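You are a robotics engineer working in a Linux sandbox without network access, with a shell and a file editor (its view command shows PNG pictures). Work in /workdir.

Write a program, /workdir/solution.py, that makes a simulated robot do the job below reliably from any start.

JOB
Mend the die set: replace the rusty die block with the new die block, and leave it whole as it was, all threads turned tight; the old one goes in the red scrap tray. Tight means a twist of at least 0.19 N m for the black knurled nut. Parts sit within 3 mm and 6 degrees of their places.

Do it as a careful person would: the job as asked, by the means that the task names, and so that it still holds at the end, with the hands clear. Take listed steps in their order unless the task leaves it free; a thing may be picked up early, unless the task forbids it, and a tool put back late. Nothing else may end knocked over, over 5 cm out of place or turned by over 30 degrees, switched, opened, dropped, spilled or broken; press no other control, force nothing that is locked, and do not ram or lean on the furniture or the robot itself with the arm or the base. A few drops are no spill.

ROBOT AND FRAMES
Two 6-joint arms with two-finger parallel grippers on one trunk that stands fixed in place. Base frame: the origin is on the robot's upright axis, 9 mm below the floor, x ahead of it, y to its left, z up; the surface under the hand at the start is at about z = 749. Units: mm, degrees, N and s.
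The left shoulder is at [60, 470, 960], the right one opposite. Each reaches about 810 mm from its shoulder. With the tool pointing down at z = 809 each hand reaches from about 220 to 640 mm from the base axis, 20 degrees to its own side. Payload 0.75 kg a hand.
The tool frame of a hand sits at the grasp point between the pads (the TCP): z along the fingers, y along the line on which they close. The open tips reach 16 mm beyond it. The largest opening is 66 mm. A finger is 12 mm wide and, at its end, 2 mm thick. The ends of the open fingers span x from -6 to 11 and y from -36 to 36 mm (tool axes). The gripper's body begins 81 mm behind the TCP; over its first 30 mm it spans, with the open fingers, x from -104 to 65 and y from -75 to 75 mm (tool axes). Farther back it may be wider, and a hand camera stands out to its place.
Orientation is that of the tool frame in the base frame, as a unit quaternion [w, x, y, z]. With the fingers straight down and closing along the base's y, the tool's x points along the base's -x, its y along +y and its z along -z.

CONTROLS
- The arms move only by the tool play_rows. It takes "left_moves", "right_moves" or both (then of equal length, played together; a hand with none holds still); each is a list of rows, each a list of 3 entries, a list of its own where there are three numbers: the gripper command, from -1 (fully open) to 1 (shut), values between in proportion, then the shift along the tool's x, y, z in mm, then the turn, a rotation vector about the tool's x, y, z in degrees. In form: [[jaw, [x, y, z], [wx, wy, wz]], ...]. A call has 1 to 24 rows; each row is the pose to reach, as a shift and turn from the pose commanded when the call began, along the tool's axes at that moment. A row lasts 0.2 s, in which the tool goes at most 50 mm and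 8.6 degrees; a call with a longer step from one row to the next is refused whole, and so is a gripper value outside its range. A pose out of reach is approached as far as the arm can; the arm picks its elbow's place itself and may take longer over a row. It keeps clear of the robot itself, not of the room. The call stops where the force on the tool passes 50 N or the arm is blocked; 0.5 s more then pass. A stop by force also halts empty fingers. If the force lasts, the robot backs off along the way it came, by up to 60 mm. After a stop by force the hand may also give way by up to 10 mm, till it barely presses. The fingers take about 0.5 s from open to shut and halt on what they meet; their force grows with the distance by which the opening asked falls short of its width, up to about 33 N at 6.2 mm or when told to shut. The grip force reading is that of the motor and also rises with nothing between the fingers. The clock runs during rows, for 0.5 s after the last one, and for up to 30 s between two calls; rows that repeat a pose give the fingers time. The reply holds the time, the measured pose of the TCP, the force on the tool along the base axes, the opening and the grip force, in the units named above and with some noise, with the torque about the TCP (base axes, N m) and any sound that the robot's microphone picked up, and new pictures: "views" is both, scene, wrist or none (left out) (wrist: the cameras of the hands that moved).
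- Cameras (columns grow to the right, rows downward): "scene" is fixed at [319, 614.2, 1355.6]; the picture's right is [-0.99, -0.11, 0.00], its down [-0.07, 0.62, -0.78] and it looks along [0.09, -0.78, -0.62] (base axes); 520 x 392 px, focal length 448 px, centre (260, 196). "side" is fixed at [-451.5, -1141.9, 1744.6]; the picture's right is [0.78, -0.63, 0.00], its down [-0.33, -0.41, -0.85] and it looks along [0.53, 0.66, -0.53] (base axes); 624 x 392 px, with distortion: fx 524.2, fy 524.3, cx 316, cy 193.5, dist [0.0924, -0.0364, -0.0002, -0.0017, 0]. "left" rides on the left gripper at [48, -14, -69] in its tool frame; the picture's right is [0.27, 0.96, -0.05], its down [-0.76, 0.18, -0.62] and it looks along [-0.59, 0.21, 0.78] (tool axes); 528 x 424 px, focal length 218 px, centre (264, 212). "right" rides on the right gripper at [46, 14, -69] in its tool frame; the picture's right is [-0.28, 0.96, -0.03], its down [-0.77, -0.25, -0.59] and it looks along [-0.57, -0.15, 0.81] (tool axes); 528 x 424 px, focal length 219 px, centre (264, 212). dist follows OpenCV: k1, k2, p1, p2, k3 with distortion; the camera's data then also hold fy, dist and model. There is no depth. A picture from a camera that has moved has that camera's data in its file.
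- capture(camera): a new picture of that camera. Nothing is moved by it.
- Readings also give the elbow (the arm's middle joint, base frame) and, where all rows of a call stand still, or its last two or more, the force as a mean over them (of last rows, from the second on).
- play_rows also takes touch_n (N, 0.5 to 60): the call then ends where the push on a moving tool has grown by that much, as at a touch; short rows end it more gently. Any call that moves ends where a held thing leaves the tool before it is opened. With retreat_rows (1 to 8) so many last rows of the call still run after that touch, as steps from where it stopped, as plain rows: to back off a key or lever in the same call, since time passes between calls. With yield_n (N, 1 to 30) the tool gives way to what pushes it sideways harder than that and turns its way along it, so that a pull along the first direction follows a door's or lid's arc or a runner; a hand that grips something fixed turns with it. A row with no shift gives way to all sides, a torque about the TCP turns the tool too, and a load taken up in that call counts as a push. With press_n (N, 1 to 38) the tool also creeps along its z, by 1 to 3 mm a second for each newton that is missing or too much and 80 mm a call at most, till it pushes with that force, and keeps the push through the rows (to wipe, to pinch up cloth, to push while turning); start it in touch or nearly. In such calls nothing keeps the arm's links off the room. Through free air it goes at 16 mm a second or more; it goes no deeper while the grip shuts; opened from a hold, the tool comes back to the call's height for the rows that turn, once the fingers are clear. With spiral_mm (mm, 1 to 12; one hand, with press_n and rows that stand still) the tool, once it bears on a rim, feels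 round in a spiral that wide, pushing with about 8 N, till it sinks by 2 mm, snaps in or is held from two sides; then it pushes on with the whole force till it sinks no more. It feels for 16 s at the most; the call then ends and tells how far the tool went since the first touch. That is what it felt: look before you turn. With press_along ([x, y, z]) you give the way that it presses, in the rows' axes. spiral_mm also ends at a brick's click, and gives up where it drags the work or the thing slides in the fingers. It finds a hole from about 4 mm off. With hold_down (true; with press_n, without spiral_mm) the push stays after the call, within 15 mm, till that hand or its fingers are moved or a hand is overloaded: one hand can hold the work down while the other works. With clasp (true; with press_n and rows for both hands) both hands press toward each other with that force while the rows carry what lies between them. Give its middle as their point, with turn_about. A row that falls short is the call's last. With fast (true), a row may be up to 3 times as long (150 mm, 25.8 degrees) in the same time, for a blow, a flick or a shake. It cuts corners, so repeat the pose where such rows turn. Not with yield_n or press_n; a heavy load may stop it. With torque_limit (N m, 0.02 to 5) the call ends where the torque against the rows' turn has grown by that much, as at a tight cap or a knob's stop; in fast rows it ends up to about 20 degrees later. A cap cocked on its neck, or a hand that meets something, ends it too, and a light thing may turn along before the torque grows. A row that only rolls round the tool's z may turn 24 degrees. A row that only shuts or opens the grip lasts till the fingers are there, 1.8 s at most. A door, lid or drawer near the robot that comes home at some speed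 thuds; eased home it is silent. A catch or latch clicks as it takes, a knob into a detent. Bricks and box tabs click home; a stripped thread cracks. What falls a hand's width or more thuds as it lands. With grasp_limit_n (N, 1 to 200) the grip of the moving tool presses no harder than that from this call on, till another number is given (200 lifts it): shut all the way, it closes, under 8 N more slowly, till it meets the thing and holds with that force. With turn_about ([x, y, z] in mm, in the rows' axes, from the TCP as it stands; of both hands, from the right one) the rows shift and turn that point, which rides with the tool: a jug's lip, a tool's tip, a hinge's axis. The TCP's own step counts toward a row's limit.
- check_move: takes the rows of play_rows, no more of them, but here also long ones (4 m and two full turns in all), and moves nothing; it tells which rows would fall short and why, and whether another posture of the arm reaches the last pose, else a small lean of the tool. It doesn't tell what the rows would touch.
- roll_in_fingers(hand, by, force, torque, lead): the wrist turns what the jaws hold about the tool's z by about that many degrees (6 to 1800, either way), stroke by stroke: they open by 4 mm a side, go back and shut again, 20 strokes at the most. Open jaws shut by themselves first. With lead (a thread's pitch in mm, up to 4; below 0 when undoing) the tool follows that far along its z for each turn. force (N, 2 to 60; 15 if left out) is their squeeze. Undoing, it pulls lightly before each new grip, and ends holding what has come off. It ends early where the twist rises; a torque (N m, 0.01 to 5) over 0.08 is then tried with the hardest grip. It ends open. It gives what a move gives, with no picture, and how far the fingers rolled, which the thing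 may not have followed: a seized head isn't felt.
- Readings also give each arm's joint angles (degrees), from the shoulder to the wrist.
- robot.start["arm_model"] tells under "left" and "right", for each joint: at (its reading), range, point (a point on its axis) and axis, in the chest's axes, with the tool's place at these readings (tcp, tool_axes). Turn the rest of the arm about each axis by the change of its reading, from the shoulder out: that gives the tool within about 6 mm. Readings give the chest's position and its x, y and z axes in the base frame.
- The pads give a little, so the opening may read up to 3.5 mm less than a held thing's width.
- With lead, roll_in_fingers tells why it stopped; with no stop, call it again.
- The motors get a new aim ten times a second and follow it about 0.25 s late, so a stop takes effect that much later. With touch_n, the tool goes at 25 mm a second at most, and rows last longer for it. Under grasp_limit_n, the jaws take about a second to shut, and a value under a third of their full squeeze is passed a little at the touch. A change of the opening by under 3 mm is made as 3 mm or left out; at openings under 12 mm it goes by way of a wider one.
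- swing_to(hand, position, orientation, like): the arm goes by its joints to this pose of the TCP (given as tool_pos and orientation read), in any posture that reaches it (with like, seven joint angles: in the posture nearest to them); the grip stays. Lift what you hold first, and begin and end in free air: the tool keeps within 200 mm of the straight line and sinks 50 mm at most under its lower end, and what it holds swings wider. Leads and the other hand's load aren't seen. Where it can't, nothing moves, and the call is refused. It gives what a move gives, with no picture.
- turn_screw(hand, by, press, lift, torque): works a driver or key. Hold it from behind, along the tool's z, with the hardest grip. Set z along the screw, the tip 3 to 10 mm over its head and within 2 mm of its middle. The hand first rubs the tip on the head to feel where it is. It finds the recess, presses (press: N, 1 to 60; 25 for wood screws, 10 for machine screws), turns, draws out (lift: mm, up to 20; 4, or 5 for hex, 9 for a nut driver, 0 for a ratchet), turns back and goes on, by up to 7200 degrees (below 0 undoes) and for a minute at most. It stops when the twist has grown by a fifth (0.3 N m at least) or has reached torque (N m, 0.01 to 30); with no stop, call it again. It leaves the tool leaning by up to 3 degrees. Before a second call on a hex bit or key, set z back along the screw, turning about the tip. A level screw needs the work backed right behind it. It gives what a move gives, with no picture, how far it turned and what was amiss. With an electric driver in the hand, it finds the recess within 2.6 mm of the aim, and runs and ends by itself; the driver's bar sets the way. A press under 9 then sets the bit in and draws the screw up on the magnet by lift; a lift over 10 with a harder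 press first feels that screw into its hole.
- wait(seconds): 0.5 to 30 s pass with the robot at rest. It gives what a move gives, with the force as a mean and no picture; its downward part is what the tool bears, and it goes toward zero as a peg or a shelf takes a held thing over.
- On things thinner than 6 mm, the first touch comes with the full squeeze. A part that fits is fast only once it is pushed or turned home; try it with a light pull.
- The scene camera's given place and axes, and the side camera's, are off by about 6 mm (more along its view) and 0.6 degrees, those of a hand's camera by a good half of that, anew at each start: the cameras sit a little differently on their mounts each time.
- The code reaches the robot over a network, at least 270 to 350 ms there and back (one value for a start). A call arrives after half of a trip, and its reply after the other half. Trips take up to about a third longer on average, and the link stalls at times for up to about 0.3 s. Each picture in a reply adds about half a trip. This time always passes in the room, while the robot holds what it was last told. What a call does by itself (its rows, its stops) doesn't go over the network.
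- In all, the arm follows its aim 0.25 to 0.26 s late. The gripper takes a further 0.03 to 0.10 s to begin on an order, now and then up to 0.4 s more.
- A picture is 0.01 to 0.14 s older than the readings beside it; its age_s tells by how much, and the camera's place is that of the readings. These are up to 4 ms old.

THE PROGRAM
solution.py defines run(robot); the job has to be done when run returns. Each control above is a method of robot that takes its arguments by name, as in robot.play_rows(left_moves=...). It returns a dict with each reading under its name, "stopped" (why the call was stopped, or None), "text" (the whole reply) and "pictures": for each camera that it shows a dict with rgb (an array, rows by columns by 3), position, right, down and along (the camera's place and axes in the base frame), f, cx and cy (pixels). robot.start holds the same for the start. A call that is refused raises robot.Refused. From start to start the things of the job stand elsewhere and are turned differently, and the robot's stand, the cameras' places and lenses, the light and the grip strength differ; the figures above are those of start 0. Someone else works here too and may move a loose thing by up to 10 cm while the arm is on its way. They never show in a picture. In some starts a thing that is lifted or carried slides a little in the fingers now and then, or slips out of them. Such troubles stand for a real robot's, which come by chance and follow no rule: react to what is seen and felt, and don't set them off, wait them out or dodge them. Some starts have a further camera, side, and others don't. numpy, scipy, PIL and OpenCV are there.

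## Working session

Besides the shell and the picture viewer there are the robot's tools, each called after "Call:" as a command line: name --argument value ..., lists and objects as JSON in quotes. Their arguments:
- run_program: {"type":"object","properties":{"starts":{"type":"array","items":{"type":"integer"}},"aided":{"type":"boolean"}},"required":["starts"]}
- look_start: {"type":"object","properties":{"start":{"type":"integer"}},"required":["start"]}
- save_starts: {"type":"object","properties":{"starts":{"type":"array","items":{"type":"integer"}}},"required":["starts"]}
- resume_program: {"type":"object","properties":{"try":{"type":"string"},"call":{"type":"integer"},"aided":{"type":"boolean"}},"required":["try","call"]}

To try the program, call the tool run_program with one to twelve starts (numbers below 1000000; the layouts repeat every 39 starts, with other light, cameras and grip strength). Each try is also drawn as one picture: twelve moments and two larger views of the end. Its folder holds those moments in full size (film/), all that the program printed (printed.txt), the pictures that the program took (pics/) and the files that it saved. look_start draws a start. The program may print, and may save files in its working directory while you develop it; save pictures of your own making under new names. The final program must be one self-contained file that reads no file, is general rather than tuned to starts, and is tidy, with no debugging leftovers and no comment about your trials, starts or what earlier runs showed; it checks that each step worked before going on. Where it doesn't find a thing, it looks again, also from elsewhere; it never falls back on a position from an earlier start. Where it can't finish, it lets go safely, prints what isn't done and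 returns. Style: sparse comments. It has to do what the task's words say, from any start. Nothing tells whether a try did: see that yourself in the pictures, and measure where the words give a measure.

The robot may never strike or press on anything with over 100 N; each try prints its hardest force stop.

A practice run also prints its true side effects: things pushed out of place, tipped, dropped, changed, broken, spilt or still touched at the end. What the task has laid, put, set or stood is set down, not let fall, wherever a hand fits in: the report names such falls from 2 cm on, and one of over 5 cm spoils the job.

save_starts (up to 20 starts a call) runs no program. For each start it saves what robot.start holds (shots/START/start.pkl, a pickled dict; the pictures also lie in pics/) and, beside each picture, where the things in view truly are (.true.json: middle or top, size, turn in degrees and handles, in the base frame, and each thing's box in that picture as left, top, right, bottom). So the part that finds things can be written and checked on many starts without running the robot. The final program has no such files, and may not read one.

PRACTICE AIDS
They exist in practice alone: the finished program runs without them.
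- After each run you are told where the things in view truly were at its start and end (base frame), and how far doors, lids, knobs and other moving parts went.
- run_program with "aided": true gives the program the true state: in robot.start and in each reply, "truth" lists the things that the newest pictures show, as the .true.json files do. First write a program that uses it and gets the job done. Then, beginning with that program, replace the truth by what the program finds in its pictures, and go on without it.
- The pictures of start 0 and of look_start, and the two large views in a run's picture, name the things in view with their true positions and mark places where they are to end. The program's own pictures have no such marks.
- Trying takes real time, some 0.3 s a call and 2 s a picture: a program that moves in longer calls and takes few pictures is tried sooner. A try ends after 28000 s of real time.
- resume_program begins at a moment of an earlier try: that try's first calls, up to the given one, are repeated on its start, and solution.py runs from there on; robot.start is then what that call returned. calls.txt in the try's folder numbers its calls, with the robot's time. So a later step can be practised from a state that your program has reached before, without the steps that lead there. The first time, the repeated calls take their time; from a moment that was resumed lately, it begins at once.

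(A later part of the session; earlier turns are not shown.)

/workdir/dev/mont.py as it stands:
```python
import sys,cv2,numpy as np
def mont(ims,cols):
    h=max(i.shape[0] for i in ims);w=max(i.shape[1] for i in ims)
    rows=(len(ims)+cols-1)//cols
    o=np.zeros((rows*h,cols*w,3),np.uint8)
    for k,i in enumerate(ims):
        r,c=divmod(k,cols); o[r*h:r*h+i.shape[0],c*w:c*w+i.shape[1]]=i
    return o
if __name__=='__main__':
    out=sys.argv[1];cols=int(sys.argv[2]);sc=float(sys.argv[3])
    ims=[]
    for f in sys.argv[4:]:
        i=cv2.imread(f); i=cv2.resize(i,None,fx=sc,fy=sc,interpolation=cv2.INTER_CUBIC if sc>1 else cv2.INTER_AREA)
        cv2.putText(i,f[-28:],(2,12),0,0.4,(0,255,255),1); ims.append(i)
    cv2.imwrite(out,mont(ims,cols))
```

```bash
cd /workdir && sed -n 420,600p dev/p6_job.py; cat dev/p2_parts.py dev/p5_plan.py
```

```text
        for pin, x in zip(self.pins, PINS):
            self.world.put(pin, self.old, frame([x, 0, BLOCK_HEIGHT]), SEATED)
        self.take_off(self.old, 3, 60)

    def slot_depth(self, view):
        """How strongly a line shows along the middle of the new block's side that faces the camera."""
        T = self.world.to_camera(view, self.new)
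        z, x = np.meshgrid(np.arange(3, 12.1, 0.5), np.arange(-100, 100, 0.5), indexing="ij")
        pixels = view.pixels(apply(T, np.stack([x, np.full_like(x, 11 * np.sign(inv(T)[1, 3])), z], -1)))
        side = cv2.remap(np.float32(view.rgb).mean(2), np.float32(pixels), None, cv2.INTER_CUBIC)
        side = np.log(cv2.blur(side, (13, 1))[:, view.shows(pixels[-1])] + 10)
        below, above = side[:-12] - side[6:-6], side[12:] - side[6:-6]
        line = np.minimum(abs(below), abs(above)) * (below * above > 0)
        return np.percentile(line, 40, axis=1).max() if line.size else 0.0

    def read_new_block(self):
        """Set the new block's frame so that its slotted side is the one meant to face the label."""
        world, new, depths = self.world, self.new, []
        for _ in range(5):
            pose = world.pose(new)
            away = np.sign(np.cos(np.radians(heading(pose[:, 1]) - self.across(pose))))
            self.face(world.point(new, BLOCK_HEIGHT * UP), pose @ tool(UP, 90 * away, 14 + 14 * len(depths)), 70, 0)
            if not self.track(new):
                depths = []
                continue
            depths.append(self.slot_depth(self.views[-1]))
            if len(depths) == 2:
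                if (min(depths) > 0.015) != (away > 0):
                    new.origin = new.origin @ frame(R=rot_z(180))
                DEBUG("slot", np.round(depths, 3), as_place(world.pose(new)))
                return
        raise Failure("the slot of the new die block could not be seen")

    def fit_new_block(self):
        world, new = self.world, self.new
        self.read_new_block()

        def seat():
            return world.seat(self.sole, 0, SOLE_TOP)

        self.take(new, lambda: world.pose(new) @ self.bar_grasp(3.5, [world.pose(new)], [seat()])[1], 40)
        self.lift(new, 30)
        self.fit_on(seat, [STUD_TOP - SOLE_TOP, RETAINER_SEAT - SOLE_TOP])
        world.put(new, self.sole, frame([0, 0, SOLE_TOP]), SEATED)
        self.let_go(40)

    def move_pin(self, pin, x):
        world, hand = self.world, self.hand

        def grasp(point, lean):
            return tool(point + (3 + lean / 12) * UP, self.outward(point), lean)

        def seat():
            point = world.point(self.new, [x, 0, BLOCK_HEIGHT])
            return frame(point, rot_z(self.outward(point)))

        def take():
            ends = world.pose(pin)[:3, 3], seat()[:3, 3]
            lean = max(range(0, 25, 4), key=lambda lean: min(6, *(hand.margin(grasp(end, lean)) for end in ends)))
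            return grasp(ends[0], lean)

        self.take(pin, take, 30)
        self.lift(pin, 22)
        self.fit_on(seat, [PIN_SHANK], -PIN_SHANK)
        world.put(pin, self.new, frame([x, 0, BLOCK_HEIGHT]), SEATED)
        self.let_go(30)

    def move_pins(self):
        same_way = np.sign(self.world.pose(self.old)[:3, 0] @ self.world.pose(self.new)[:3, 0])
        for pin, x in zip(self.pins, PINS):
            self.move_pin(pin, x * same_way)

    def fit_retainer(self):
        world, retainer = self.world, self.retainer
        turns = [frame([0, 0, RETAINER_SEAT], rot_z(turn)) for turn in (0, 180)]

        def seat(turn):
            return world.seat(self.sole, 0, RETAINER_SEAT) @ frame(R=turn)

        self.take(retainer, lambda: world.pose(retainer) @ self.bar_grasp(
            1.5, [seat(turn) for turn in turns], [world.pose(retainer)])[1], 44)
        self.lift(retainer, 30)
        turn = min(turns, key=lambda turn: abs(self.hand.solve(self.placing(seat(turn)))[5]))
        self.fit_on(lambda: seat(turn), [STUD_TOP - RETAINER_SEAT])
        world.put(retainer, self.sole, turn, SEATED)
        retainer.outlines[1:] = stud_tips()
        self.let_go(44)

    def start_nut(self, nut, x):
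        """Set the nut on its stud and turn it till its thread holds."""
        world, hand = self.world, self.hand

        def seat():
            point = world.point(self.sole, [x, 0, STUD_TOP])
            return frame(point, rot_z(self.outward(point) + STROKE))

        def point():
            return apply(inv(hand.pose()), world.pose(nut)[:3, 3])

        self.take(nut, lambda: self.nut_grasp(nut, 0), 44)
        self.lift(nut, 20)
        for roll in (0, -50, 50, 0, -90, 90, 0):
            self.hover(lambda: shifted(seat(), 18 * UP) @ frame(R=rot_z(-STROKE - roll)))
            goal = self.line_up(seat, point, look=False)
            self.lower(goal, point(), 4)
            DEBUG("  on", difference(hand.pose(), goal), hand.force)
            hand.roll(STROKE, step=14, push=hand.bearing(3))
            DEBUG("  rolled", hand.pose()[2, 3] - goal[2, 3], hand.moment, TRUTH(hand, "black knurled nut"))
            if not self.is_loose():
                hand.load = None
                world.put(nut, self.sole, frame([x, 0, STUD_TOP - 1.5]), ON_STUD)
                return
        raise Failure("a nut would not catch on its thread")

    def tighten(self):
        """Turn on in small steps as long as the twist builds up; True once it is ample."""
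        hand, twists = self.hand, [0.0]
        command = hand.joints - hand.sag
        while command[5] < JOINT_HIGH[5] - 3 and len(twists) < 16:
            command[5] += 2.0
            if not hand.play([command] * 2):
                break
            lag = command[5] + hand.sag[5] - hand.joints[5]
            twists.append(min(hand.moment[2], ROLL_STIFFNESS * lag))
            DEBUG("  tight", round(lag, 2), hand.moment, hand.gap, TRUTH(hand, "black knurled nut"), TRUTH(hand, "die set sole"))
            if min(twists[-2:]) > AMPLE_TWIST or len(twists) > 3 and max(twists[-2:]) < 0.12:
                break
        hand.follow([hand.joints], learn=False)
        return min(twists[-2:]) > AMPLE_TWIST

    def run_down(self, nut):
        hand, world = self.hand, self.world
        for _ in range(24):
            if hand.joints[5] > STROKE - 25 or not self.spans(nut):
                nut.origin[2, 3] = max(nut.origin[2, 3] - 0.8, NUT_SEAT)
                world.belief.loosen(nut, [0, 0, 0.3, 0, 0, 0])
                self.wind_back(nut, -STROKE)
                hand.grip(0)
            free = hand.roll(min(hand.joints[5] + 160, STROKE), step=7.5, torque_limit=0.1)
            DEBUG("  stroke", round(hand.joints[5]), hand.moment, hand.gap, TRUTH(hand, "black knurled nut"), TRUTH(hand, "die set sole"))
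            if (not free or hand.moment[2] > 0.16) and self.spans(nut) and self.tighten():
                return self.let_go(44)
        raise Failure("a nut did not come tight")

    def screw_nuts_on(self):
        for nut, x in zip(self.nuts, STUDS):
            self.start_nut(nut, x)
            self.run_down(nut)

    def scrap_old_block(self):
        world, old, tray = self.world, self.old, self.tray
        self.use(self.left)
        self.search(tray)
        ends = [world.pose(tray) @ frame(R=rot_z(turn)) for turn in (0, 180)]
        self.take(old, lambda: world.pose(old) @ self.bar_grasp(3, ends, [world.pose(old)])[1], 50)
        self.lift(old, 30)
        for _ in range(3):
            self.travel(self.resting(as_place(world.pose(tray)), 70), 130)
            if self.track(tray):
                break
        self.set_down(as_place(world.pose(tray)), 40, 4 * world.scale)

    def put_set_back(self):
        self.slide_set(self.table.home, 15)
        self.stand_clear()


STEPS = ("survey", "take_apart", "fit_new_block", "move_pins", "fit_retainer", "screw_nuts_on", "scrap_old_block", "put_set_back")
# ---------------------------------------------------------------- the parts

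# Nominal sizes in mm; the common scale of all parts is measured.
STUDS = (-54.0, 54.0)
PINS = (-108.0, 0.0, 108.0)
SOLE_TOP, STUD_TOP = 10.0, 56.2
BLOCK_HEIGHT, RETAINER_HEIGHT, NUT_HEIGHT = 15.0, 9.0, 15.0
RETAINER_SEAT = 41.8
NUT_SEAT = RETAINER_SEAT + RETAINER_HEIGHT
PIN_HEAD, PIN_SHANK = 16.0, 14.0

# Mixes of red, green and blue in which a face outshines its surroundings.
DARK = (0.0, -0.7, -0.3)
BLUE = (-0.5, 0.0, 1.0)
STEEL = (0.0, 0.0, 1.0)
RUST = (1.0, -1.4, 0.0)
BRASS = (0.3, 1.0, -0.9)
LABEL = (0.5, 0.5, 0.0)
RED = (1.0, -1.0, 0.0)

# Least and greatest ratios of red to green and of blue to green.
GREYS = ((0.65, 0.82), (1.25, 1.35))
BLUES = ((0.0, 1.2), (0.9, 9.0))
BROWNS = ((1.3, 0.2), (2.8, 0.95))
YELLOWS = ((0.9, 0.0), (1.6, 0.7))
REDS = ((1.7, 0.3), (99.0, 9.0))


class Outline:
    """The edges of a solid; each may show some mm off its place, the more where shadows adjoin it."""

    def __init__(self, solid, tones, top_only=False, hole=False, off=0.12):
        self.solid, self.top_only, self.hole, self.off = solid, top_only or hole, hole, off
        self.tones = np.float32(tones).reshape(-1, 3).T * (-1 if hole else 1)


class Part:
    """A rigid thing, placed relative to the table, another part or a hand."""

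    def __init__(self, name, size, colours, solids, outlines):
        self.name, self.size, self.colours = name, np.array(size, float), np.array(colours)
        self.solids, self.outlines = solids, outlines
        self.round = size[0] == size[1]
        self.parent = self.origin = None


def holes(places, diameter, z, tone):
    return [Outline(Cylinder(diameter, z, z, x), tone, hole=True) for x in places]


def stud_tips():
    return [Outline(Cylinder(5.8, RETAINER_HEIGHT, STUD_TOP - RETAINER_SEAT - 0.6, x), (1, 0, 0)) for x in STUDS]


def make_sole():
    plate = Box(283.4, 71.8, 0, SOLE_TOP)
    label = Box(84.5, 12.6, SOLE_TOP, SOLE_TOP + 0.3, y=-24.8)
    studs = [Cylinder(10.6, SOLE_TOP, RETAINER_SEAT, x) for x in STUDS]
    tips = [Cylinder(6, RETAINER_SEAT, STUD_TOP, x) for x in STUDS]
    return Part("die set", (284, 72, SOLE_TOP), GREYS, [plate] + studs + tips,
                [Outline(plate, [DARK, STEEL], top_only=True, off=0.5), Outline(label, LABEL, top_only=True)])


def make_block(name, colours, tone, top_only):
    bar = Box(236, 22, 0, BLOCK_HEIGHT)
    bright = np.maximum(tone, 0)
    bores = holes(STUDS, 11.5, BLOCK_HEIGHT, bright) + holes(PINS, 6.8, BLOCK_HEIGHT, bright)
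    return Part(name, (236, 22, BLOCK_HEIGHT), colours, [bar], [Outline(bar, tone, top_only)] + bores)


def make_retainer():
    bar = Box(244, 22.3, 0, RETAINER_HEIGHT)
    return Part("retainer", (244, 22, RETAINER_HEIGHT), BLUES, [bar],
                [Outline(bar, BLUE, top_only=True)] + holes(STUDS, 6.6, RETAINER_HEIGHT, STEEL))


def make_nut():
    body = Cylinder(25.7, 3, NUT_HEIGHT)
    return Part("nut", (26, 26, NUT_HEIGHT), GREYS, [body],
                [Outline(body, DARK, off=0.2)] + holes([0], 6.2, NUT_HEIGHT, (0.4, 0.4, 0.4)))


def make_pin():
    head, shank = Cylinder(13, 0, PIN_HEAD), Cylinder(6.2, -PIN_SHANK, 0)
    return Part("punch pin", (13, 13, PIN_HEAD), YELLOWS, [head, shank], [Outline(head, BRASS, top_only=True)])


def make_tray():
    shell = Box(290, 130, 0, 35)
    return Part("scrap tray", (290, 130, 35), REDS, [], [Outline(shell, RED, off=0.5)])


# ---------------------------------------------------------------- room on the table

REACH = 565.0

# The room that each thing needs, with the fingers round it: discs as x, y and radius.
SOLE_ROOM = [(x, y, 0) for x in np.linspace(-142, 142, 15) for y in (-36, -12, 12, 36)]
BAR_ROOM = [(x, 0, 14) for x in np.linspace(-111, 111, 13)] + [(0, 0, 30)]
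NUT_ROOM = [(0, 0, 28)]


def as_place(pose):
    return np.r_[pose[:2, 3], heading(pose[:, 0])]


def spots(places, offsets):
    """Where local offsets lie for each of many places (x, y, yaw), as complex numbers."""
    return places[:, :1] + 1j * places[:, 1:2] + np.exp(1j * np.radians(places[:, 2:])) * np.asarray(offsets)


def stretch(hand, places, offsets):
    return abs(spots(places, offsets) - complex(*hand.shoulder[:2]))


class Table:
    """A map of the bare table, and the choice of places on it."""

    CORNER, SHAPE, CELL = np.array([60.0, -780.0]), (230, 400), 3.0

    def __init__(self, world, views, sole, left, right):
        self.world, self.left, self.right = world, left, right
        self.random = np.random.default_rng(0)
        self.home = as_place(world.pose(sole))
        ring = self.cover(self.home, SOLE_ROOM, 70) & ~self.cover(self.home, SOLE_ROOM, 20)
        layers = []
        for view in views:
            image, valid = world.from_above(view, self.CORNER, self.SHAPE, self.CELL, 0)
            image = np.log(cv2.GaussianBlur(image, (0, 0), 0.8) + 15)
            smooth = norm(np.hypot(*np.gradient(image, axis=(0, 1))), axis=2) < 0.06
            layers.append((image[..., ::2] - image[..., 1:2], valid & smooth))
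        tint = np.median(np.vstack([tints[valid & ring] for tints, valid in layers]), 0)
        bare = np.zeros(self.SHAPE, np.uint8)
        corners = self.cells(spots(self.home[None], world.scale * np.array([142 + 36j, 142 - 36j, -142 - 36j, -142 + 36j])))
        cv2.fillConvexPoly(bare, np.int32(np.vstack(corners[::-1]).T), 1)
        for tints, valid in layers:
            alike = np.uint8(valid & (norm(tints - tint, axis=2) < 0.16))
            count, labels = cv2.connectedComponents(cv2.morphologyEx(alike, cv2.MORPH_OPEN, np.ones((3, 3))), None, 4)
            for patch in (labels == label for label in range(1, count)):
                if (ring & patch).sum() > 20 and norm(np.median(tints[patch], 0) - tint) < 0.07:
                    bare |= patch
        closed = cv2.morphologyEx(bare, cv2.MORPH_CLOSE, cv2.getStructuringElement(cv2.MORPH_ELLIPSE, (9, 9)))
        self.bare = (bare | closed & self.cover(self.home, SOLE_ROOM, 22)) > 0

    def cells(self, points):
        return tuple(np.clip((values - corner) / self.CELL, 0, size - 1).round().astype(int)
                     for values, corner, size in zip((points.real, points.imag), self.CORNER, self.SHAPE))

    def discs(self, places, room):
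        room = self.world.scale * np.array(room)
        return self.cells(spots(places, room[:, 0] + 1j * room[:, 1])), room[:, 2]

    def cover(self, place, room, margin=0.0):
        (rows, columns), radii = self.discs(place[None], room)
        mask = np.zeros(self.SHAPE, np.uint8)
        for row, column, radius in zip(rows[0], columns[0], radii):
            cv2.circle(mask, (int(column), int(row)), round((radius + margin) / self.CELL), 1, -1)
        return mask > 0

    def clearance(self, places, room, taken=()):
        bare = np.uint8(self.bare)
        for place, its_room in taken:
            bare[self.cover(place, its_room)] = 0
        distance = cv2.distanceTransform(bare, cv2.DIST_L2, 5) - cv2.distanceTransform(1 - bare, cv2.DIST_L2, 5)
        cells, radii = self.discs(places, room)
        return (self.CELL * distance[cells] - radii).min(1)

    def parking(self, room, taken, both_hands):
        """The best place beside the things listed as taken, the die set first, and its merit."""
        places = self.random.uniform([200, -720, -180], [600, 120, 180], (8000, 3))
        for spread in (12, 4, 0):
            merit = 6 * np.minimum(self.clearance(places, room, taken) - 18, 0)
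            merit -= 0.2 * norm(places[:, :2] - taken[0][0][:2], axis=1)
            reach = stretch(self.right, places, [0])[:, 0]
            merit -= 10 * np.maximum(reach - REACH - 10, 0) + 10 * np.maximum(280 - reach, 0)
            # The gripper's body must also clear what stands at the back of the table.
            merit += 4 * np.minimum(self.clearance(places + [50, 0, 0], NUT_ROOM), 0) * (places[:, 0] > 440)
            if both_hands:
                merit -= 10 * np.maximum(stretch(self.left, places, [-85, 85]).min(1) - REACH, 0)
                merit -= 10 * np.maximum(stretch(self.right, places, PINS).max(1) - REACH - 45, 0)
            best = places[np.argsort(-merit)[:60]]
            places = np.vstack([best, self.random.normal(np.repeat(best, 30, 0), spread)])
        return best[0], merit.max()

    def arrange(self, sole_place):
        """Places for the old block, the retainer and the two nuts, and their joint merit."""
        taken, total = [(sole_place, SOLE_ROOM)], 0
        for room in (BAR_ROOM, BAR_ROOM, NUT_ROOM, NUT_ROOM):
            place, merit = self.parking(room, taken, len(taken) == 1)
            taken.append((place, room))
            total += merit
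        return [place for place, _ in taken[1:]], total

    def work_place(self, askew):
        """Where to slide the die set so that the right hand reaches all of it and its parts find room."""
        moves = self.random.normal(0, [70, 70, 25], (6000, 3))
        moves[0] = 0
        places = self.home + moves
        merit = -0.3 * norm(moves * [1, 1, 2], axis=1) - 40 * moves.any(1)
        merit -= 10 * np.maximum(stretch(self.right, places, STUDS).max(1) - REACH + 8, 0)
        merit -= 10 * np.maximum(stretch(self.right, places, PINS).max(1) - REACH - 40, 0)
        wrists = [-170, 0, 170]
        merit -= 10 * np.maximum(np.min([np.maximum(stretch(hand, places, wrists), stretch(hand, places[:1], wrists))
                                         for hand in (self.left, self.right)], (0, 2)) - REACH, 0)
        at_home = min(self.clearance(places[:1], SOLE_ROOM)[0], 15)
        for t in (0.25, 0.5, 0.75, 1.0):
            lack = self.clearance(self.home + t * moves, SOLE_ROOM) - at_home * (1 - t) - 15 * t
            merit += 6 * np.minimum(lack, 0) * moves.any(1)
        if askew:
            outward = np.angle(spots(places, [0])[:, 0] - complex(*self.right.shoulder[:2]), deg=True)
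            merit -= 20 * np.maximum(25 - abs(wrap(places[:, 2] - outward, 180)), 0)
        order = np.argsort(-merit)
        shortlist = np.r_[order[:20], order[20:600:20]]
        merit[shortlist] += [self.arrange(place)[1] for place in places[shortlist]]
        return places[shortlist[merit[shortlist].argmax()]]
```

```bash
cd /workdir && cat dev/p3_vision.py
```

```text
# ---------------------------------------------------------------- seeing

TIP_Z = 16.0
FINGER_HULLS = (
    [[-1, 0, 16], [9, 0, 16], [9, 2, 16], [-1, 2, 16], [20, 26, -40], [20, 5, -40], [-25, 6, -50], [-22, 30, -50]],
    [[x, y, z] for x, z in ((18, -30), (27, -42), (27, -54), (15, -66), (-25, -66), (-25, -50)) for y in (3, 36)],
)


def finger_outline(gap, camera_side):
    """Points on the fingers' silhouettes in the tool frame, their tangents, and points within."""
    points, tangents, within = [], [], []
    for side in (-1, 1):
        near = side * camera_side > 0
        front, back = np.array([9.0, gap / 2, TIP_Z]), np.array([-0.7, gap / 2, TIP_Z])
        lines = ((front + [0, 0.57 if near else -0.42, 0], [0.2, 0.435 if near else 0.45, -1], 1.4, 28),
                 (back - [0, 0.25 if near else 0.42, 0], [-0.374, 0.105, -1] if near else [-0.36, 0.1, -1], 2, 40),
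                 (back, [1, 0, 0], 1.9, 7.8))
        mirror = np.array([1, side, 1])
        for start, along, first, last in lines:
            for t in np.linspace(first, last, 16):
                points.append((start + t * np.array(along)) * mirror)
                tangents.append(along * mirror)
                within.append([2, side * (gap / 2 + 5), -5])
    return np.array(points), np.array(tangents, float), np.array(within)


class View:
    """A picture, with the readings of the hand that took it."""

    def __init__(self, picture, hand):
        self.rgb = picture["rgb"]
        self.image = cv2.GaussianBlur(np.float32(self.rgb / hand.cast), (0, 0), 0.7)
        self.f = picture["f"]
        self.centre = np.array([picture["cx"], picture["cy"]]) - 0.5
        self.given = frame(picture["position"], np.array([picture[a] for a in ("right", "down", "along")]).T)
        self.hand, self.joints, self.gap = hand, hand.joints, hand.gap
        self.covered = np.zeros(self.rgb.shape[:2], np.uint8)

    def pixels(self, points):
        return points[..., :2] / np.maximum(points[..., 2:], 3.0) * self.f + self.centre

    def rays(self, pixels):
        return np.c_[(pixels - self.centre) / self.f, np.ones(len(pixels))]

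    def mask_fingers(self, mount):
        self.covered[:] = 0
        for side in (-1, 1):
            for hull in FINGER_HULLS:
                corners = (np.array(hull) + [0, self.gap / 2, 0]) * [1, side, 1]
                outline = cv2.convexHull(self.pixels(apply(inv(mount), corners)).round().astype(np.int32))
                cv2.fillConvexPoly(self.covered, outline, 1)
        self.covered = cv2.dilate(self.covered, np.ones((5, 5), np.uint8))

    def cast(self):
        """The camera's colour cast, from the slightly warm grey of the fingers."""
        colours = self.image[cv2.erode(self.covered, np.ones((25, 25))) > 0]
        colours = colours[colours.sum(1) > np.median(colours.sum(1))]
        return np.median(colours / colours[:, 1:2], 0) * [1, 1, 1.1]

    def shows(self, pixels):
        height, width = self.covered.shape
        ok = ((pixels > 3) & (pixels < [width - 4, height - 4])).all(1)
        at = pixels[ok].round().astype(int)
        ok[ok] = self.covered[at[:, 1], at[:, 0]] == 0
        return ok

    def outward(self, T, points, tangents, within):
        """Pixels of outline points and the outline's outward normals there."""
        at = self.pixels(apply(T, points))
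        along = unit(self.pixels(apply(T, points + 0.01 * tangents)) - at)
        normals = np.c_[-along[:, 1], along[:, 0]]
        inward = self.pixels(apply(T, points + 0.01 * (within - points))) - at
        return at, normals * -np.sign((normals * inward).sum(1))[:, None]

    def steps(self, at, normals, tones, reach, ceiling=None):
        """Offset along each normal at which one of the tones falls most sharply, and by how much."""
        reach = np.broadcast_to(reach, len(at))[:, None]
        offsets = np.arange(-np.ceil(reach.max()) - 1, np.ceil(reach.max()) + 1.01, 0.5)
        along = np.c_[-normals[:, 1], normals[:, 0]]
        profile = 0
        for side in (-1, 0, 1):
            grid = ((at + side * along)[:, None] + offsets[:, None] * normals[:, None]).astype(np.float32)
            profile = profile + cv2.remap(self.image, grid, None, cv2.INTER_LINEAR,
                                          borderMode=cv2.BORDER_REPLICATE) @ tones / 3
        if ceiling:
            profile = np.maximum(profile, -ceiling)
        hidden = cv2.remap(self.covered, grid, None, cv2.INTER_NEAREST)[:, 1:-1]
        fall, offsets = (profile[:, :-2] - profile[:, 2:]).max(2), offsets[1:-1]
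        peak = np.zeros(fall.shape, bool)
        peak[:, 1:-1] = (fall[:, 1:-1] >= fall[:, :-2]) & (fall[:, 1:-1] > fall[:, 2:])
        merit = fall * (1 - 0.5 * (offsets / reach) ** 2) * (peak & (abs(offsets) <= reach) & (hidden == 0))
        rows, best = np.arange(len(at)), merit[:, 1:-1].argmax(1) + 1
        a, b, c = fall[rows, best - 1], fall[rows, best], fall[rows, best + 1]
        fine = 0.25 * np.clip((c - a) / np.maximum(2 * b - a - c, 1e-3), -1, 1)
        return offsets[best] + fine, b * (merit[rows, best] > 0)


class Belief:
    """Joint Gaussian estimate of named groups of numbers."""

    def __init__(self):
        self.x, self.P, self.slots = np.zeros(0), np.zeros((0, 0)), {}

    def __getitem__(self, key):
        return self.x[self.slots[key]]

    def reset(self, key, spread, value=0.0):
        if key not in self.slots:
            self.slots[key] = len(self.x) + np.arange(len(spread))
            self.x, self.P = np.pad(self.x, (0, len(spread))), np.pad(self.P, (0, len(spread)))
        i = self.slots[key]
        self.x[i] = value
        self.P[i, :] = self.P[:, i] = 0
        self.P[i, i] = np.square(spread)

    def spread(self, key):
        return np.sqrt(self.P.diagonal()[self.slots[key]])

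    def loosen(self, key, spread, keep=1.0):
        i = self.slots[key]
        self.x[i] *= keep
        self.P[i, :] *= keep
        self.P[:, i] *= keep
        self.P[i, i] += np.square(spread)

    def observe(self, key, which, misses, spread):
        """Take in that some of a group's numbers are truly greater by these misses."""
        i = self.slots[key][which]
        gain = self.P[:, i] @ inv(self.P[np.ix_(i, i)] + np.diag(np.square(spread)))
        self.x += gain @ misses
        self.P -= gain @ self.P[i]

    def jacobian(self, function, indices):
        base, columns = function(), []
        for i in indices:
            self.x[i] += 1e-4
            columns.append((function() - base) / 1e-4)
            self.x[i] -= 1e-4
        return base, np.stack(columns, -1)

    def snapshot(self):
        return self.x.copy(), self.P.copy()

    def restore(self, snapshot):
        self.x, self.P = snapshot[0].copy(), snapshot[1].copy()


def robust_step(J, miss, width, bias, edges, weight, pull):
    """The step that best explains the misses, and its covariance; stray points and whole stray edges count little."""
    _, first, edges = np.unique(edges, return_index=True, return_inverse=True)
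    n, found = len(pull), np.isfinite(miss)
    J, miss = np.c_[J, np.eye(len(first))[edges]], np.where(found, miss, 0)
    step = np.zeros(J.shape[1])
    for tolerance in (5, 3, 2, 1.5, 1.5):
        w = found / (1 + ((miss - J @ step) / width / tolerance) ** 2) / width ** 2 / 3
        information = J.T * w @ J
        information[:n, :n] += weight
        information[n:, n:] += np.diag(1 / (bias[first] ** 2 + (step[n:] / tolerance) ** 2))
        step = np.linalg.solve(information, J.T * w @ miss + np.r_[weight @ pull, np.zeros(len(first))])
    return step[:n], inv(information)[:n, :n]


class World:
    """Where the parts and the hands truly are, kept up by fitting outlines to pictures."""

    def __init__(self):
        self.belief = Belief()
        self.belief.reset("scale", [0.05], 1.0)
        self.belief.reset("table", [12.0], 745.0)
        self.parts = []

    @property
    def scale(self):
        return self.belief["scale"][0]

    @property
    def table(self):
        return self.belief["table"][0]

    def pose(self, part, view=None):
        if part is None:
            return frame(self.table * UP)
        if not isinstance(part, Part):
            return part.pose(view.joints if view is not None and view.hand is part else None)
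        local = nudge(part.origin, self.belief[part])
        if isinstance(part.parent, Part):
            local[:3, 3] *= self.scale
        return self.pose(part.parent, view) @ local

    def point(self, part, local):
        return apply(self.pose(part), self.scale * np.asarray(local, float))

    def put(self, part, parent, origin, spread):
        """Place a part anew; an origin on another part is in nominal mm."""
        part.parent, part.origin = parent, origin
        self.belief.reset(part, spread)
        if part not in self.parts:
            self.parts.append(part)

    def hand_over(self, part, parent, spread):
        self.put(part, parent, inv(self.pose(parent)) @ self.pose(part), spread)

    def seat(self, part, x, z):
        """The pose of a seat on the long axis of a part."""
        return frame(self.point(part, [x, 0, z]), self.pose(part))

    def camera(self, view):
        return view.hand.pose(view.joints) @ view.hand.mount

    def to_camera(self, view, part):
        return inv(self.camera(view)) @ self.pose(part, view) @ np.diag([self.scale] * 3 + [1])

    def unknowns(self, view, part):
        keys = ["scale", "table"] + view.hand.errors
        while isinstance(part, Part):
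            keys.append(part)
            part = part.parent
        keys += part.errors if part else []
        return np.unique(np.concatenate([self.belief.slots[key] for key in keys]))

    def visible(self, view, part, transforms):
        """Yields each outline of the part with its unhidden points and their pixels, normals and edges."""
        T = transforms[part]
        for outline in part.outlines:
            points, tangents, within, edges = outline.solid.edges(inv(T)[:3, 3], outline.top_only)
            at, normals = view.outward(T, points, tangents, within)
            depth = apply(T, points)[:, 2]
            ok = view.shows(at) & (depth > 25)
            points, at, normals, edges, depth = points[ok], at[ok], normals[ok], edges[ok], depth[ok]
            rays = view.rays(np.vstack([at - 1.5 * normals, at + 1.5 * normals]))
            nearest = np.full(len(rays), np.inf)
            for other, S in transforms.items() if len(at) else ():
                back = inv(S)
                for solid in other.solids:
                    if solid is not outline.solid and not (other is part and outline.hole):
                        nearest = np.minimum(nearest, solid.hit(back[:3, 3], rays @ back[:3, :3].T + 1e-12))
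            ok = nearest.reshape(2, -1).min(0) > 0.98 * depth
            if ok.any():
                yield outline, points[ok], at[ok], normals[ok], edges[ok]

    def measure(self, view, parts, used, spread, shrink, farthest):
        """Yields, outline by outline, the edge offsets found and how they depend on the used unknowns."""
        transforms = {part: self.to_camera(view, part) for part in self.parts}
        for part in parts:
            own = self.unknowns(view, part)
            outlines = list(self.visible(view, part, transforms))
            if outlines:
                T, dT = self.belief.jacobian(lambda: self.to_camera(view, part), own)
            for outline, points, at, normals, edges in outlines:
                seen = apply(T, points)
                zoom = view.f / seen[:, 2]
                slope = np.c_[normals, -(normals * seen[:, :2]).sum(1) / seen[:, 2]] * zoom[:, None]
                J = np.zeros((len(at), len(used)))
                J[:, np.searchsorted(used, own)] = np.einsum(
                    "ni,ijk,nj->nk", slope, dT[:3], np.c_[points, np.ones(len(at))], optimize=True)
                doubt = np.minimum(2.5 * np.sqrt((J @ spread * J).sum(1)), farthest * zoom)
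                bias = np.hypot(0.15, outline.off * zoom)
                reach = np.maximum(1.5 + 2 * bias, shrink * np.minimum(doubt, 24))
                offset, strength = view.steps(at, normals, outline.tones, reach)
                yield (part, at), J, np.where(strength > 2.5, offset, np.inf), reach, bias, edges

    def fit(self, view, parts, farthest=25):
        """Update the belief from the parts' outlines; gives how well each part matched."""
        belief = self.belief
        prior, P = belief.snapshot()
        used = np.unique(np.concatenate([self.unknowns(view, part) for part in parts]))
        spread = P[np.ix_(used, used)]
        weight, found = inv(spread), {part: Match() for part in parts}
        for shrink in (1, 0.6, 0.3, 0.15, 0, 0):
            measured = list(zip(*self.measure(view, parts, used, spread, shrink, farthest)))
            if not measured:
                belief.restore((prior, P))
                return found
            J, miss, reach, bias = map(np.concatenate, measured[1:5])
            edges = np.concatenate([16 * i + numbers for i, numbers in enumerate(measured[5])])
            step, narrowed = robust_step(J, miss, np.maximum(0.35, reach / 7), bias, edges,
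                                         weight, (prior - belief.x)[used])
            belief.x[used] += step
        good = np.split(abs(miss - J @ step) < 0.45 + 2.2 * bias, np.cumsum([len(m) for m in measured[2]]))
        for (part, at), numbers, ok in zip(measured[0], measured[5], good):
            found[part].add(ok, numbers >= CROSS_EDGE)
            found[part].marks.append((at, ok))  # DEV
        gain = P[:, used] @ weight
        belief.x = prior + gain @ (belief.x - prior)[used]
        P = P - gain @ (spread - narrowed) @ gain.T
        belief.P = (P + P.T) / 2
        return found

    def riders(self, part):
        """The part and all that sits on it."""
        return [part] + [rider for child in self.parts if child.parent is part for rider in self.riders(child)]

    def from_above(self, view, corner, shape, cell, height):
        """The picture laid onto a level plane, rows along x and columns along y, and where it is valid."""
        cells = np.indices(shape).reshape(2, -1).T
        points = apply(inv(self.camera(view)), np.c_[corner + cell * cells, np.full(len(cells), self.table + height)])
        pixels = view.pixels(points)
        valid = view.shows(pixels) & (points[:, 2] > 20)
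        image = cv2.remap(view.image, np.float32(pixels).reshape(*shape, 2), None, cv2.INTER_LINEAR)
        return image, valid.reshape(shape)

    def candidates(self, view, part, around, radius, rest):
        """Level poses, resting at this height, at which the part's top face would explain edges in the picture."""
        cell = min(2.5, part.size[1] / 9)
        inner = int(radius / cell)
        half = inner + int(0.65 * part.size[0] / cell) + 4
        image, valid = self.from_above(view, around[:2] - cell * half, (2 * half, 2 * half), cell,
                                       rest + self.scale * part.size[2])
        valid = cv2.erode(np.float32(valid), np.ones((5, 5)))
        marks = []
        for outline in part.outlines:
            slopes = np.array(np.gradient(cv2.GaussianBlur(image @ outline.tones[:, 0], (0, 0), 1.0)))
            field = -slopes * valid / (np.hypot(*slopes) + 4)
            points, tangents, within, _ = outline.solid.edges(1e4 * UP, True)
            normals = np.cross(tangents, UP)
            normals *= np.sign((normals * (points - within)).sum(1))[:, None]
            marks += [(point, normal, field) for point, normal in zip(points, normals)]
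        points, normals, fields = zip(*marks)
        best, yaws = np.full((2 * inner, 2 * inner), -1.0), np.zeros((2 * inner, 2 * inner))
        for size in self.scale * np.array((0.9, 1, 1.1) if self.belief.spread("scale")[0] > 0.02 else (1,)):
            for yaw in [0] if part.round else np.arange(0, 360, 2.0):
                agreement = seen = 0
                starts = (size / cell * np.array(points) @ rot_z(yaw).T).round().astype(int) + half - inner
                for (i, j, _), (x, y, _), field in zip(starts, (normals @ rot_z(yaw).T).tolist(), fields):
                    window = np.s_[i:i + 2 * inner, j:j + 2 * inner]
                    agreement += x * field[0][window] + y * field[1][window]
                    seen += valid[window]
                score = agreement / (seen + 0.5 * len(points))
                yaws[score > best] = yaw
                best = np.maximum(best, score)
        for _ in range(8):
            peak = np.unravel_index(best.argmax(), best.shape)
            if best[peak] > 0.12:
                yield frame([*(around[:2] + cell * (np.array(peak) - inner)), rest], rot_z(yaws[peak]))
            cv2.circle(best, (int(peak[1]), int(peak[0])), int(0.12 * part.size[0] / cell) + 4, -1, -1)

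    def has_colour(self, view, part):
        """Whether a fair share of the part's top face has the part's colour."""
        grid = np.array([[x, y, 1] for x in np.linspace(-0.25, 0.25, 12) for y in (-0.32, 0.32)]) * part.size
        pixels = view.pixels(apply(self.to_camera(view, part), grid * [1 if part.round else 1.8, 1, 1]))
        columns, rows = pixels[view.shows(pixels)].round().astype(int).T
        colours = view.image[rows, columns] + 2
        ratios = colours[:, ::2] / colours[:, 1:2]
        return ((ratios > part.colours[0]) & (ratios < part.colours[1])).all(1).sum() > 0.25 * len(rows)

    def find(self, view, part, around, radius, rest=0.0, least=0.6):
        """Search the picture for a loose part with all that sits on it; the belief changes only if it is found."""
        before = best = self.belief.snapshot(), part.parent, part.origin
        spread = [20, 20, 8, 7, 5, 4] if rest else [20, 20, 0.1, 0.1, 0.1, 4]
        most = 0
        for pose in list(self.candidates(view, part, np.asarray(around, float), radius, rest)):
            self.belief.restore(before[0])
            self.put(part, None, pose, spread)
            if self.has_colour(view, part):
                found = self.fit(view, self.riders(part), 14)
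                merit = sum(match.good - least * match.seen for rider, match in found.items()
                            if rider is part or not rider.round) - 0.05 * part.size[0]
                if merit > most:
                    DEBUG("cand", part.name, pose[:2, 3].round(), round(heading(pose[:, 0])), [f'{m.good}/{m.seen} x{m.cross_good}/{m.cross_seen}' for m in found.values()][:2], round(merit))
                    most, best = merit, (self.belief.snapshot(), None, part.origin)
        self.belief.restore(best[0])
        part.parent, part.origin = best[1:]
        return most > 0


class Match:
    """How much of a part's expected outline a picture bears out: all of it, and what runs across its length."""

    def __init__(self):
        self.seen = self.good = self.cross_seen = self.cross_good = 0
        self.marks = []  # DEV

    def add(self, good, across):
        self.seen, self.good = self.seen + len(good), self.good + good.sum()
        self.cross_seen, self.cross_good = self.cross_seen + across.sum(), self.cross_good + good[across].sum()


def fit_mount(view, given):
    """The camera's true place on the hand, from the open fingers; also the share of them matched."""
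    points, tangents, within = finger_outline(view.gap, given[1, 3])
    spread = np.array([2.5, 2.5, 3.5, 0.25, 0.25, 0.25])
    error = np.zeros(6)

    def project(e):
        return view.pixels(apply(inv(nudge(given, e)), points))

    for reach in (28, 20, 12, 6, 3, 2, 2):
        at, normals = view.outward(inv(nudge(given, error)), points, tangents, within)
        offset, strength = view.steps(at, normals, np.float32([[-0.3], [-0.55], [-0.15]]), reach, 75 if reach > 3 else None)
        ok = (strength > 6) & view.shows(at)
        J = np.stack([((project(error + 1e-3 * e) - at) * normals).sum(1) / 1e-3 for e in np.eye(6)], 1)
        width, step = max(0.3, reach / 10), np.zeros(6)
        for tolerance in (5, 3, 1.5, 1.5):
            w = ok / (1 + ((offset - J @ step) / width / tolerance) ** 2) / width ** 2 / 3
            step = np.linalg.solve(J.T * w @ J + np.diag(spread ** -2), J.T * w @ offset - error / spread ** 2)
        error += step
    good = ok & (abs(offset - J @ step) < 0.6)
    return error, good.reshape(6, -1).mean(1).min()
```

```bash
cd /workdir && ls runs/017_start1 | grep -v '^[fv][0-9]' ; tail -75 runs/017_start1/log.txt | cut -c1-220; sed -n 1,5p runs/017_start1/calls.txt | cut -c1-300
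```

```text
calls.txt
ck_fit_new_block.pkl
ck_fit_retainer.pkl
ck_move_pins.pkl
ck_nuts.pkl
ck_put_set_back.pkl
ck_scrap_old_block.pkl
ck_screw_nuts_on.pkl
ck_survey.pkl
ck_take_apart.pkl
film
film.png
log.txt
pics
printed.txt
solution.py
  stroke 149 [-0.43  0.42  0.09] 26.5 [(400, -55, 810, 85, 0), (422, -169, 812, -9, 0)] [(411, -112, 777, -79, 0)]
   f525 die:59/63(x8/8) new:57/57(x5/5) retainer:56/66(x10/10) nut:24/41 nut:42/67 
  stroke 11 [-0.44  0.24  0.05] 26.3 [(400, -55, 810, 85, 0), (422, -169, 812, -168, 0)] [(411, -112, 777, -79, 0)]
  stroke 150 [0.22 0.06 0.04] 26.3 [(400, -55, 810, 85, 0), (422, -169, 811, 54, 0)] [(411, -112, 778, -79, 0)]
   f537 die:59/64(x9/9) new:57/57(x5/5) retainer:53/64(x10/10) nut:24/38 nut:40/67 
  stroke 12 [-0.25  0.13  0.01] 26.3 [(400, -55, 810, 85, 0), (422, -170, 811, -105, 0)] [(411, -112, 777, -79, 0)]
  stroke 149 [-0.12  0.2   0.12] 26.3 [(400, -55, 810, 85, 0), (422, -170, 810, 117, 0)] [(411, -112, 777, -79, 0)]
   f545 die:60/64(x9/9) new:57/57(x5/5) retainer:51/64(x10/10) nut:20/33 nut:42/67 
STOP 550 stopped in row 9 (right hand): the torque grew by the amount asked; the commanded pose is  [-3.  -2.4  0. ] [ 0.14  0.08 -0.09]
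  stroke -96 [ 0.14  0.08 -0.09] 26.3 [(400, -55, 810, 85, 0), (422, -170, 810, 64, 0)] [(411, -112, 777, -79, 0)]
  tight 1.2 [-0.47  0.42  0.02] 26.3 [(400, -55, 810, 85, 0), (422, -170, 810, 64, 0)] [(411, -112, 777, -79, 0)]
  tight 1.13 [ 0.03 -0.07  0.11] 26.3 [(400, -55, 810, 85, 0), (422, -170, 810, 61, 0)] [(411, -112, 777, -79, 0)]
  tight 1.11 [ 0.01 -0.02  0.08] 26.3 [(400, -55, 810, 85, 0), (422, -170, 810, 59, 0)] [(411, -112, 777, -79, 0)]
  stroke 64 [0.08 0.49 0.93] 25.5 [(400, -55, 810, 85, 0), (422, -170, 810, -62, 0)] [(411, -112, 777, -79, 0)]
  tight -0.31 [-0.12 -0.03 -0.13] 25.5 [(400, -55, 810, 85, 0), (422, -170, 810, -63, 0)] [(411, -112, 777, -79, 0)]
  tight 1.84 [-0.07 -0.04  0.23] 25.5 [(400, -55, 810, 85, 0), (422, -170, 810, -63, 0)] [(411, -112, 777, -79, 0)]
  tight 3.03 [-0.05  0.15  0.56] 25.5 [(400, -55, 810, 85, 0), (422, -170, 810, -63, 0)] [(411, -112, 777, -79, 0)]
  tight 2.05 [ 0.48 -0.31  0.31] 25.0 [(400, -55, 810, 85, 0), (422, -170, 810, -63, 0)] [(411, -112, 777, -79, 0)]
  tight 2.05 [ 0.19 -0.14  0.38] 24.7 [(400, -55, 810, 85, 0), (422, -170, 810, -63, 0)] [(411, -112, 777, -79, 0)]
  tight 1.59 [-0.11  0.37  0.35] 24.4 [(400, -55, 810, 85, 0), (422, -170, 810, -63, 0)] [(411, -112, 777, -79, 0)]
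== screw_nuts_on done: call 564 t 1071 k 1.081
cand die set [ 392. -130.] -78 ['219/219 x39/39', '61/61 x2/2'] 171
cand die set [ 401. -124.] -78 ['210/210 x39/39', '61/61 x2/2'] 126
   f571 die:179/179(x22/22) retainer:67/84(x10/10) nut:47/67 nut:43/53 
   f573 die:133/133(x11/11) new:37/43(x0/0) retainer:54/75(x0/5) nut:57/67 nut:63/67 
cand scrap tray [495. 215.] 12 ['204/208 x62/64'] 86
cand scrap tray [493. 216.] 12 ['158/163 x51/53'] 46
   f580 rusty:150/151(x69/69) 
take rusty die block [-0.15 -1.04  1.66  0.06 -0.61 -0.19] 23.7
STOP 590 stopped in row 4 (left hand): the force on the tool passed its limit at 50 N (the readings [-0.2 -0.1 -0.1] [-0.06 -0.05  0.  ]
STOP 591 stopped in row 9 (left hand): the force on the tool passed its limit at 50 N (the readings [-10.4  14.2   2.6] [-0.04  0.07 -0.36]
   f594 rusty:33/172(x16/99) [-1.48 -0.05 -0.7   0.17 -2.73  0.72]
   f594 rusty:114/172(x93/99) [-5.51 -0.06  7.28  0.39  6.42  0.31]
   f594 scrap:10/66(x0/7) 
   f594 scrap:19/66(x0/6) 
LOST scrap tray
cand scrap tray [502. 251.] -168 ['58/58 x0/0'] 14
cand scrap tray [518. 253.] 10 ['119/124 x53/55'] 30
   f605 rusty:126/173(x93/99) [-5.56 -0.1   7.2   0.51  6.47  0.19]
   f605 scrap:66/67(x5/6) 
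set rusty die block [-0.42 -2.81  0.87 -0.06 -0.12 -0.24] 23.7
== scrap_old_block done: call 609 t 1155 k 1.079
slide [34.18 57.08 -0.01  0.01  0.   26.25]
   f614 die:7/162(x0/19) retainer:0/75(x0/10) nut:0/67 nut:4/45 
   f614 die:15/143(x0/18) new:0/8(x0/0) retainer:9/70(x7/10) nut:0/67 nut:4/55 
LOST die set
cand die set [515. -88.] -110 ['159/194 x38/38', '61/63 x4/4'] 125
cand die set [515. -89.] -110 ['214/215 x33/33', '18/60 x0/1'] 97
   f622 die:155/155(x21/21) retainer:71/76(x8/10) nut:54/67 nut:28/41 
take retainer [-0.53 -0.7  -3.72 -0.67  0.32  0.07] 23.1
slid [ 0.86  0.16 -0.28  0.12  0.07 -4.13] [ 5.56 -5.98 -0.03 -0.56 -0.09 -1.95] [-17.2 -25.6   3.6]
   f632 die:36/164(x1/22) retainer:1/76(x0/10) nut:12/67 nut:15/41 
   f632 die:48/163(x2/21) retainer:3/77(x0/10) nut:11/67 nut:6/40 
LOST die set
cand die set [458. -57.] -74 ['194/219 x46/46', '38/62 x3/3'] 136
cand die set [457. -58.] -74 ['209/209 x32/32', '26/60 x0/1'] 109
slide [-7.02  7.58 -0.01  0.02 -0.02 21.81]
   f639 die:152/153(x20/20) retainer:73/75(x10/10) nut:57/67 nut:36/41 
take retainer [-0.12  0.58 -0.83 -0.26 -0.22 -0.02] 23.1
slid [ 0.74 -0.04  0.13  0.22 -0.11 -5.04] [ 5.63 -5.55  0.04 -0.37 -0.03 -1.88] [12.1  3.1  3.4]
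   f650 die:45/162(x2/22) retainer:6/77(x0/10) nut:11/67 nut:13/37 
   f650 die:51/163(x4/22) retainer:3/77(x1/10) nut:18/67 nut:12/40 
LOST die set
cand die set [458. -56.] -74 ['210/219 x46/46', '41/62 x3/3'] 155
cand die set [457. -58.] -74 ['209/209 x32/32', '28/60 x0/1'] 110
slide [-6.51  7.38 -0.01  0.01 -0.02 21.74]
   f657 die:153/153(x20/20) retainer:73/76(x10/10) nut:55/67 nut:34/41 
take retainer [-0.04  0.87  2.1  -0.59 -0.51  0.28] 23.1
slid [ 0.67 -0.17  0.36  0.19 -0.1  -4.66] [ 5.45 -4.06 -0.06 -0.24 -0.3  -0.85] [13.9  5.9 -0.6]
   f668 die:42/162(x2/21) retainer:5/77(x0/10) nut:11/67 nut:11/40 
   f668 die:39/163(x4/21) retainer:4/77(x0/10) nut:12/67 nut:11/41 
LOST die set
cand die set [458. -57.] -74 ['212/220 x46/46', '52/62 x3/3'] 168
cand die set [458. -58.] -74 ['208/208 x32/32', '47/61 x2/2'] 129
== put_set_back done: call 673 t 1282 k 1.081
1 2.5 s play_rows
2 4.4 s play_rows
3 4.8 s capture
4 11.4 s play_rows
5 11.7 s capture
```

```bash
cd /workdir/runs/017_start1 && python3 ../../dev/mont.py /tmp/m.png 2 0.6 f639.jpg f650.jpg f657.jpg f668.jpg; cat printed.txt | tail -20 | cut -c1-300; sed -n 636,652p calls.txt
```

```text
636 1209.8 s capture
637 1215.2 s play_rows
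638 1216.4 s play_rows
639 1216.7 s capture
640 1219.1 s play_rows
641 1220.3 s play_rows
642 1221.6 s play_rows
643 1222.8 s play_rows
644 1224.4 s play_rows
645 1226.1 s play_rows
646 1227.5 s play_rows
647 1228.8 s play_rows
648 1230.8 s play_rows
649 1232.7 s play_rows
650 1233.0 s capture
651 1237.9 s play_rows
652 1238.2 s capture
```

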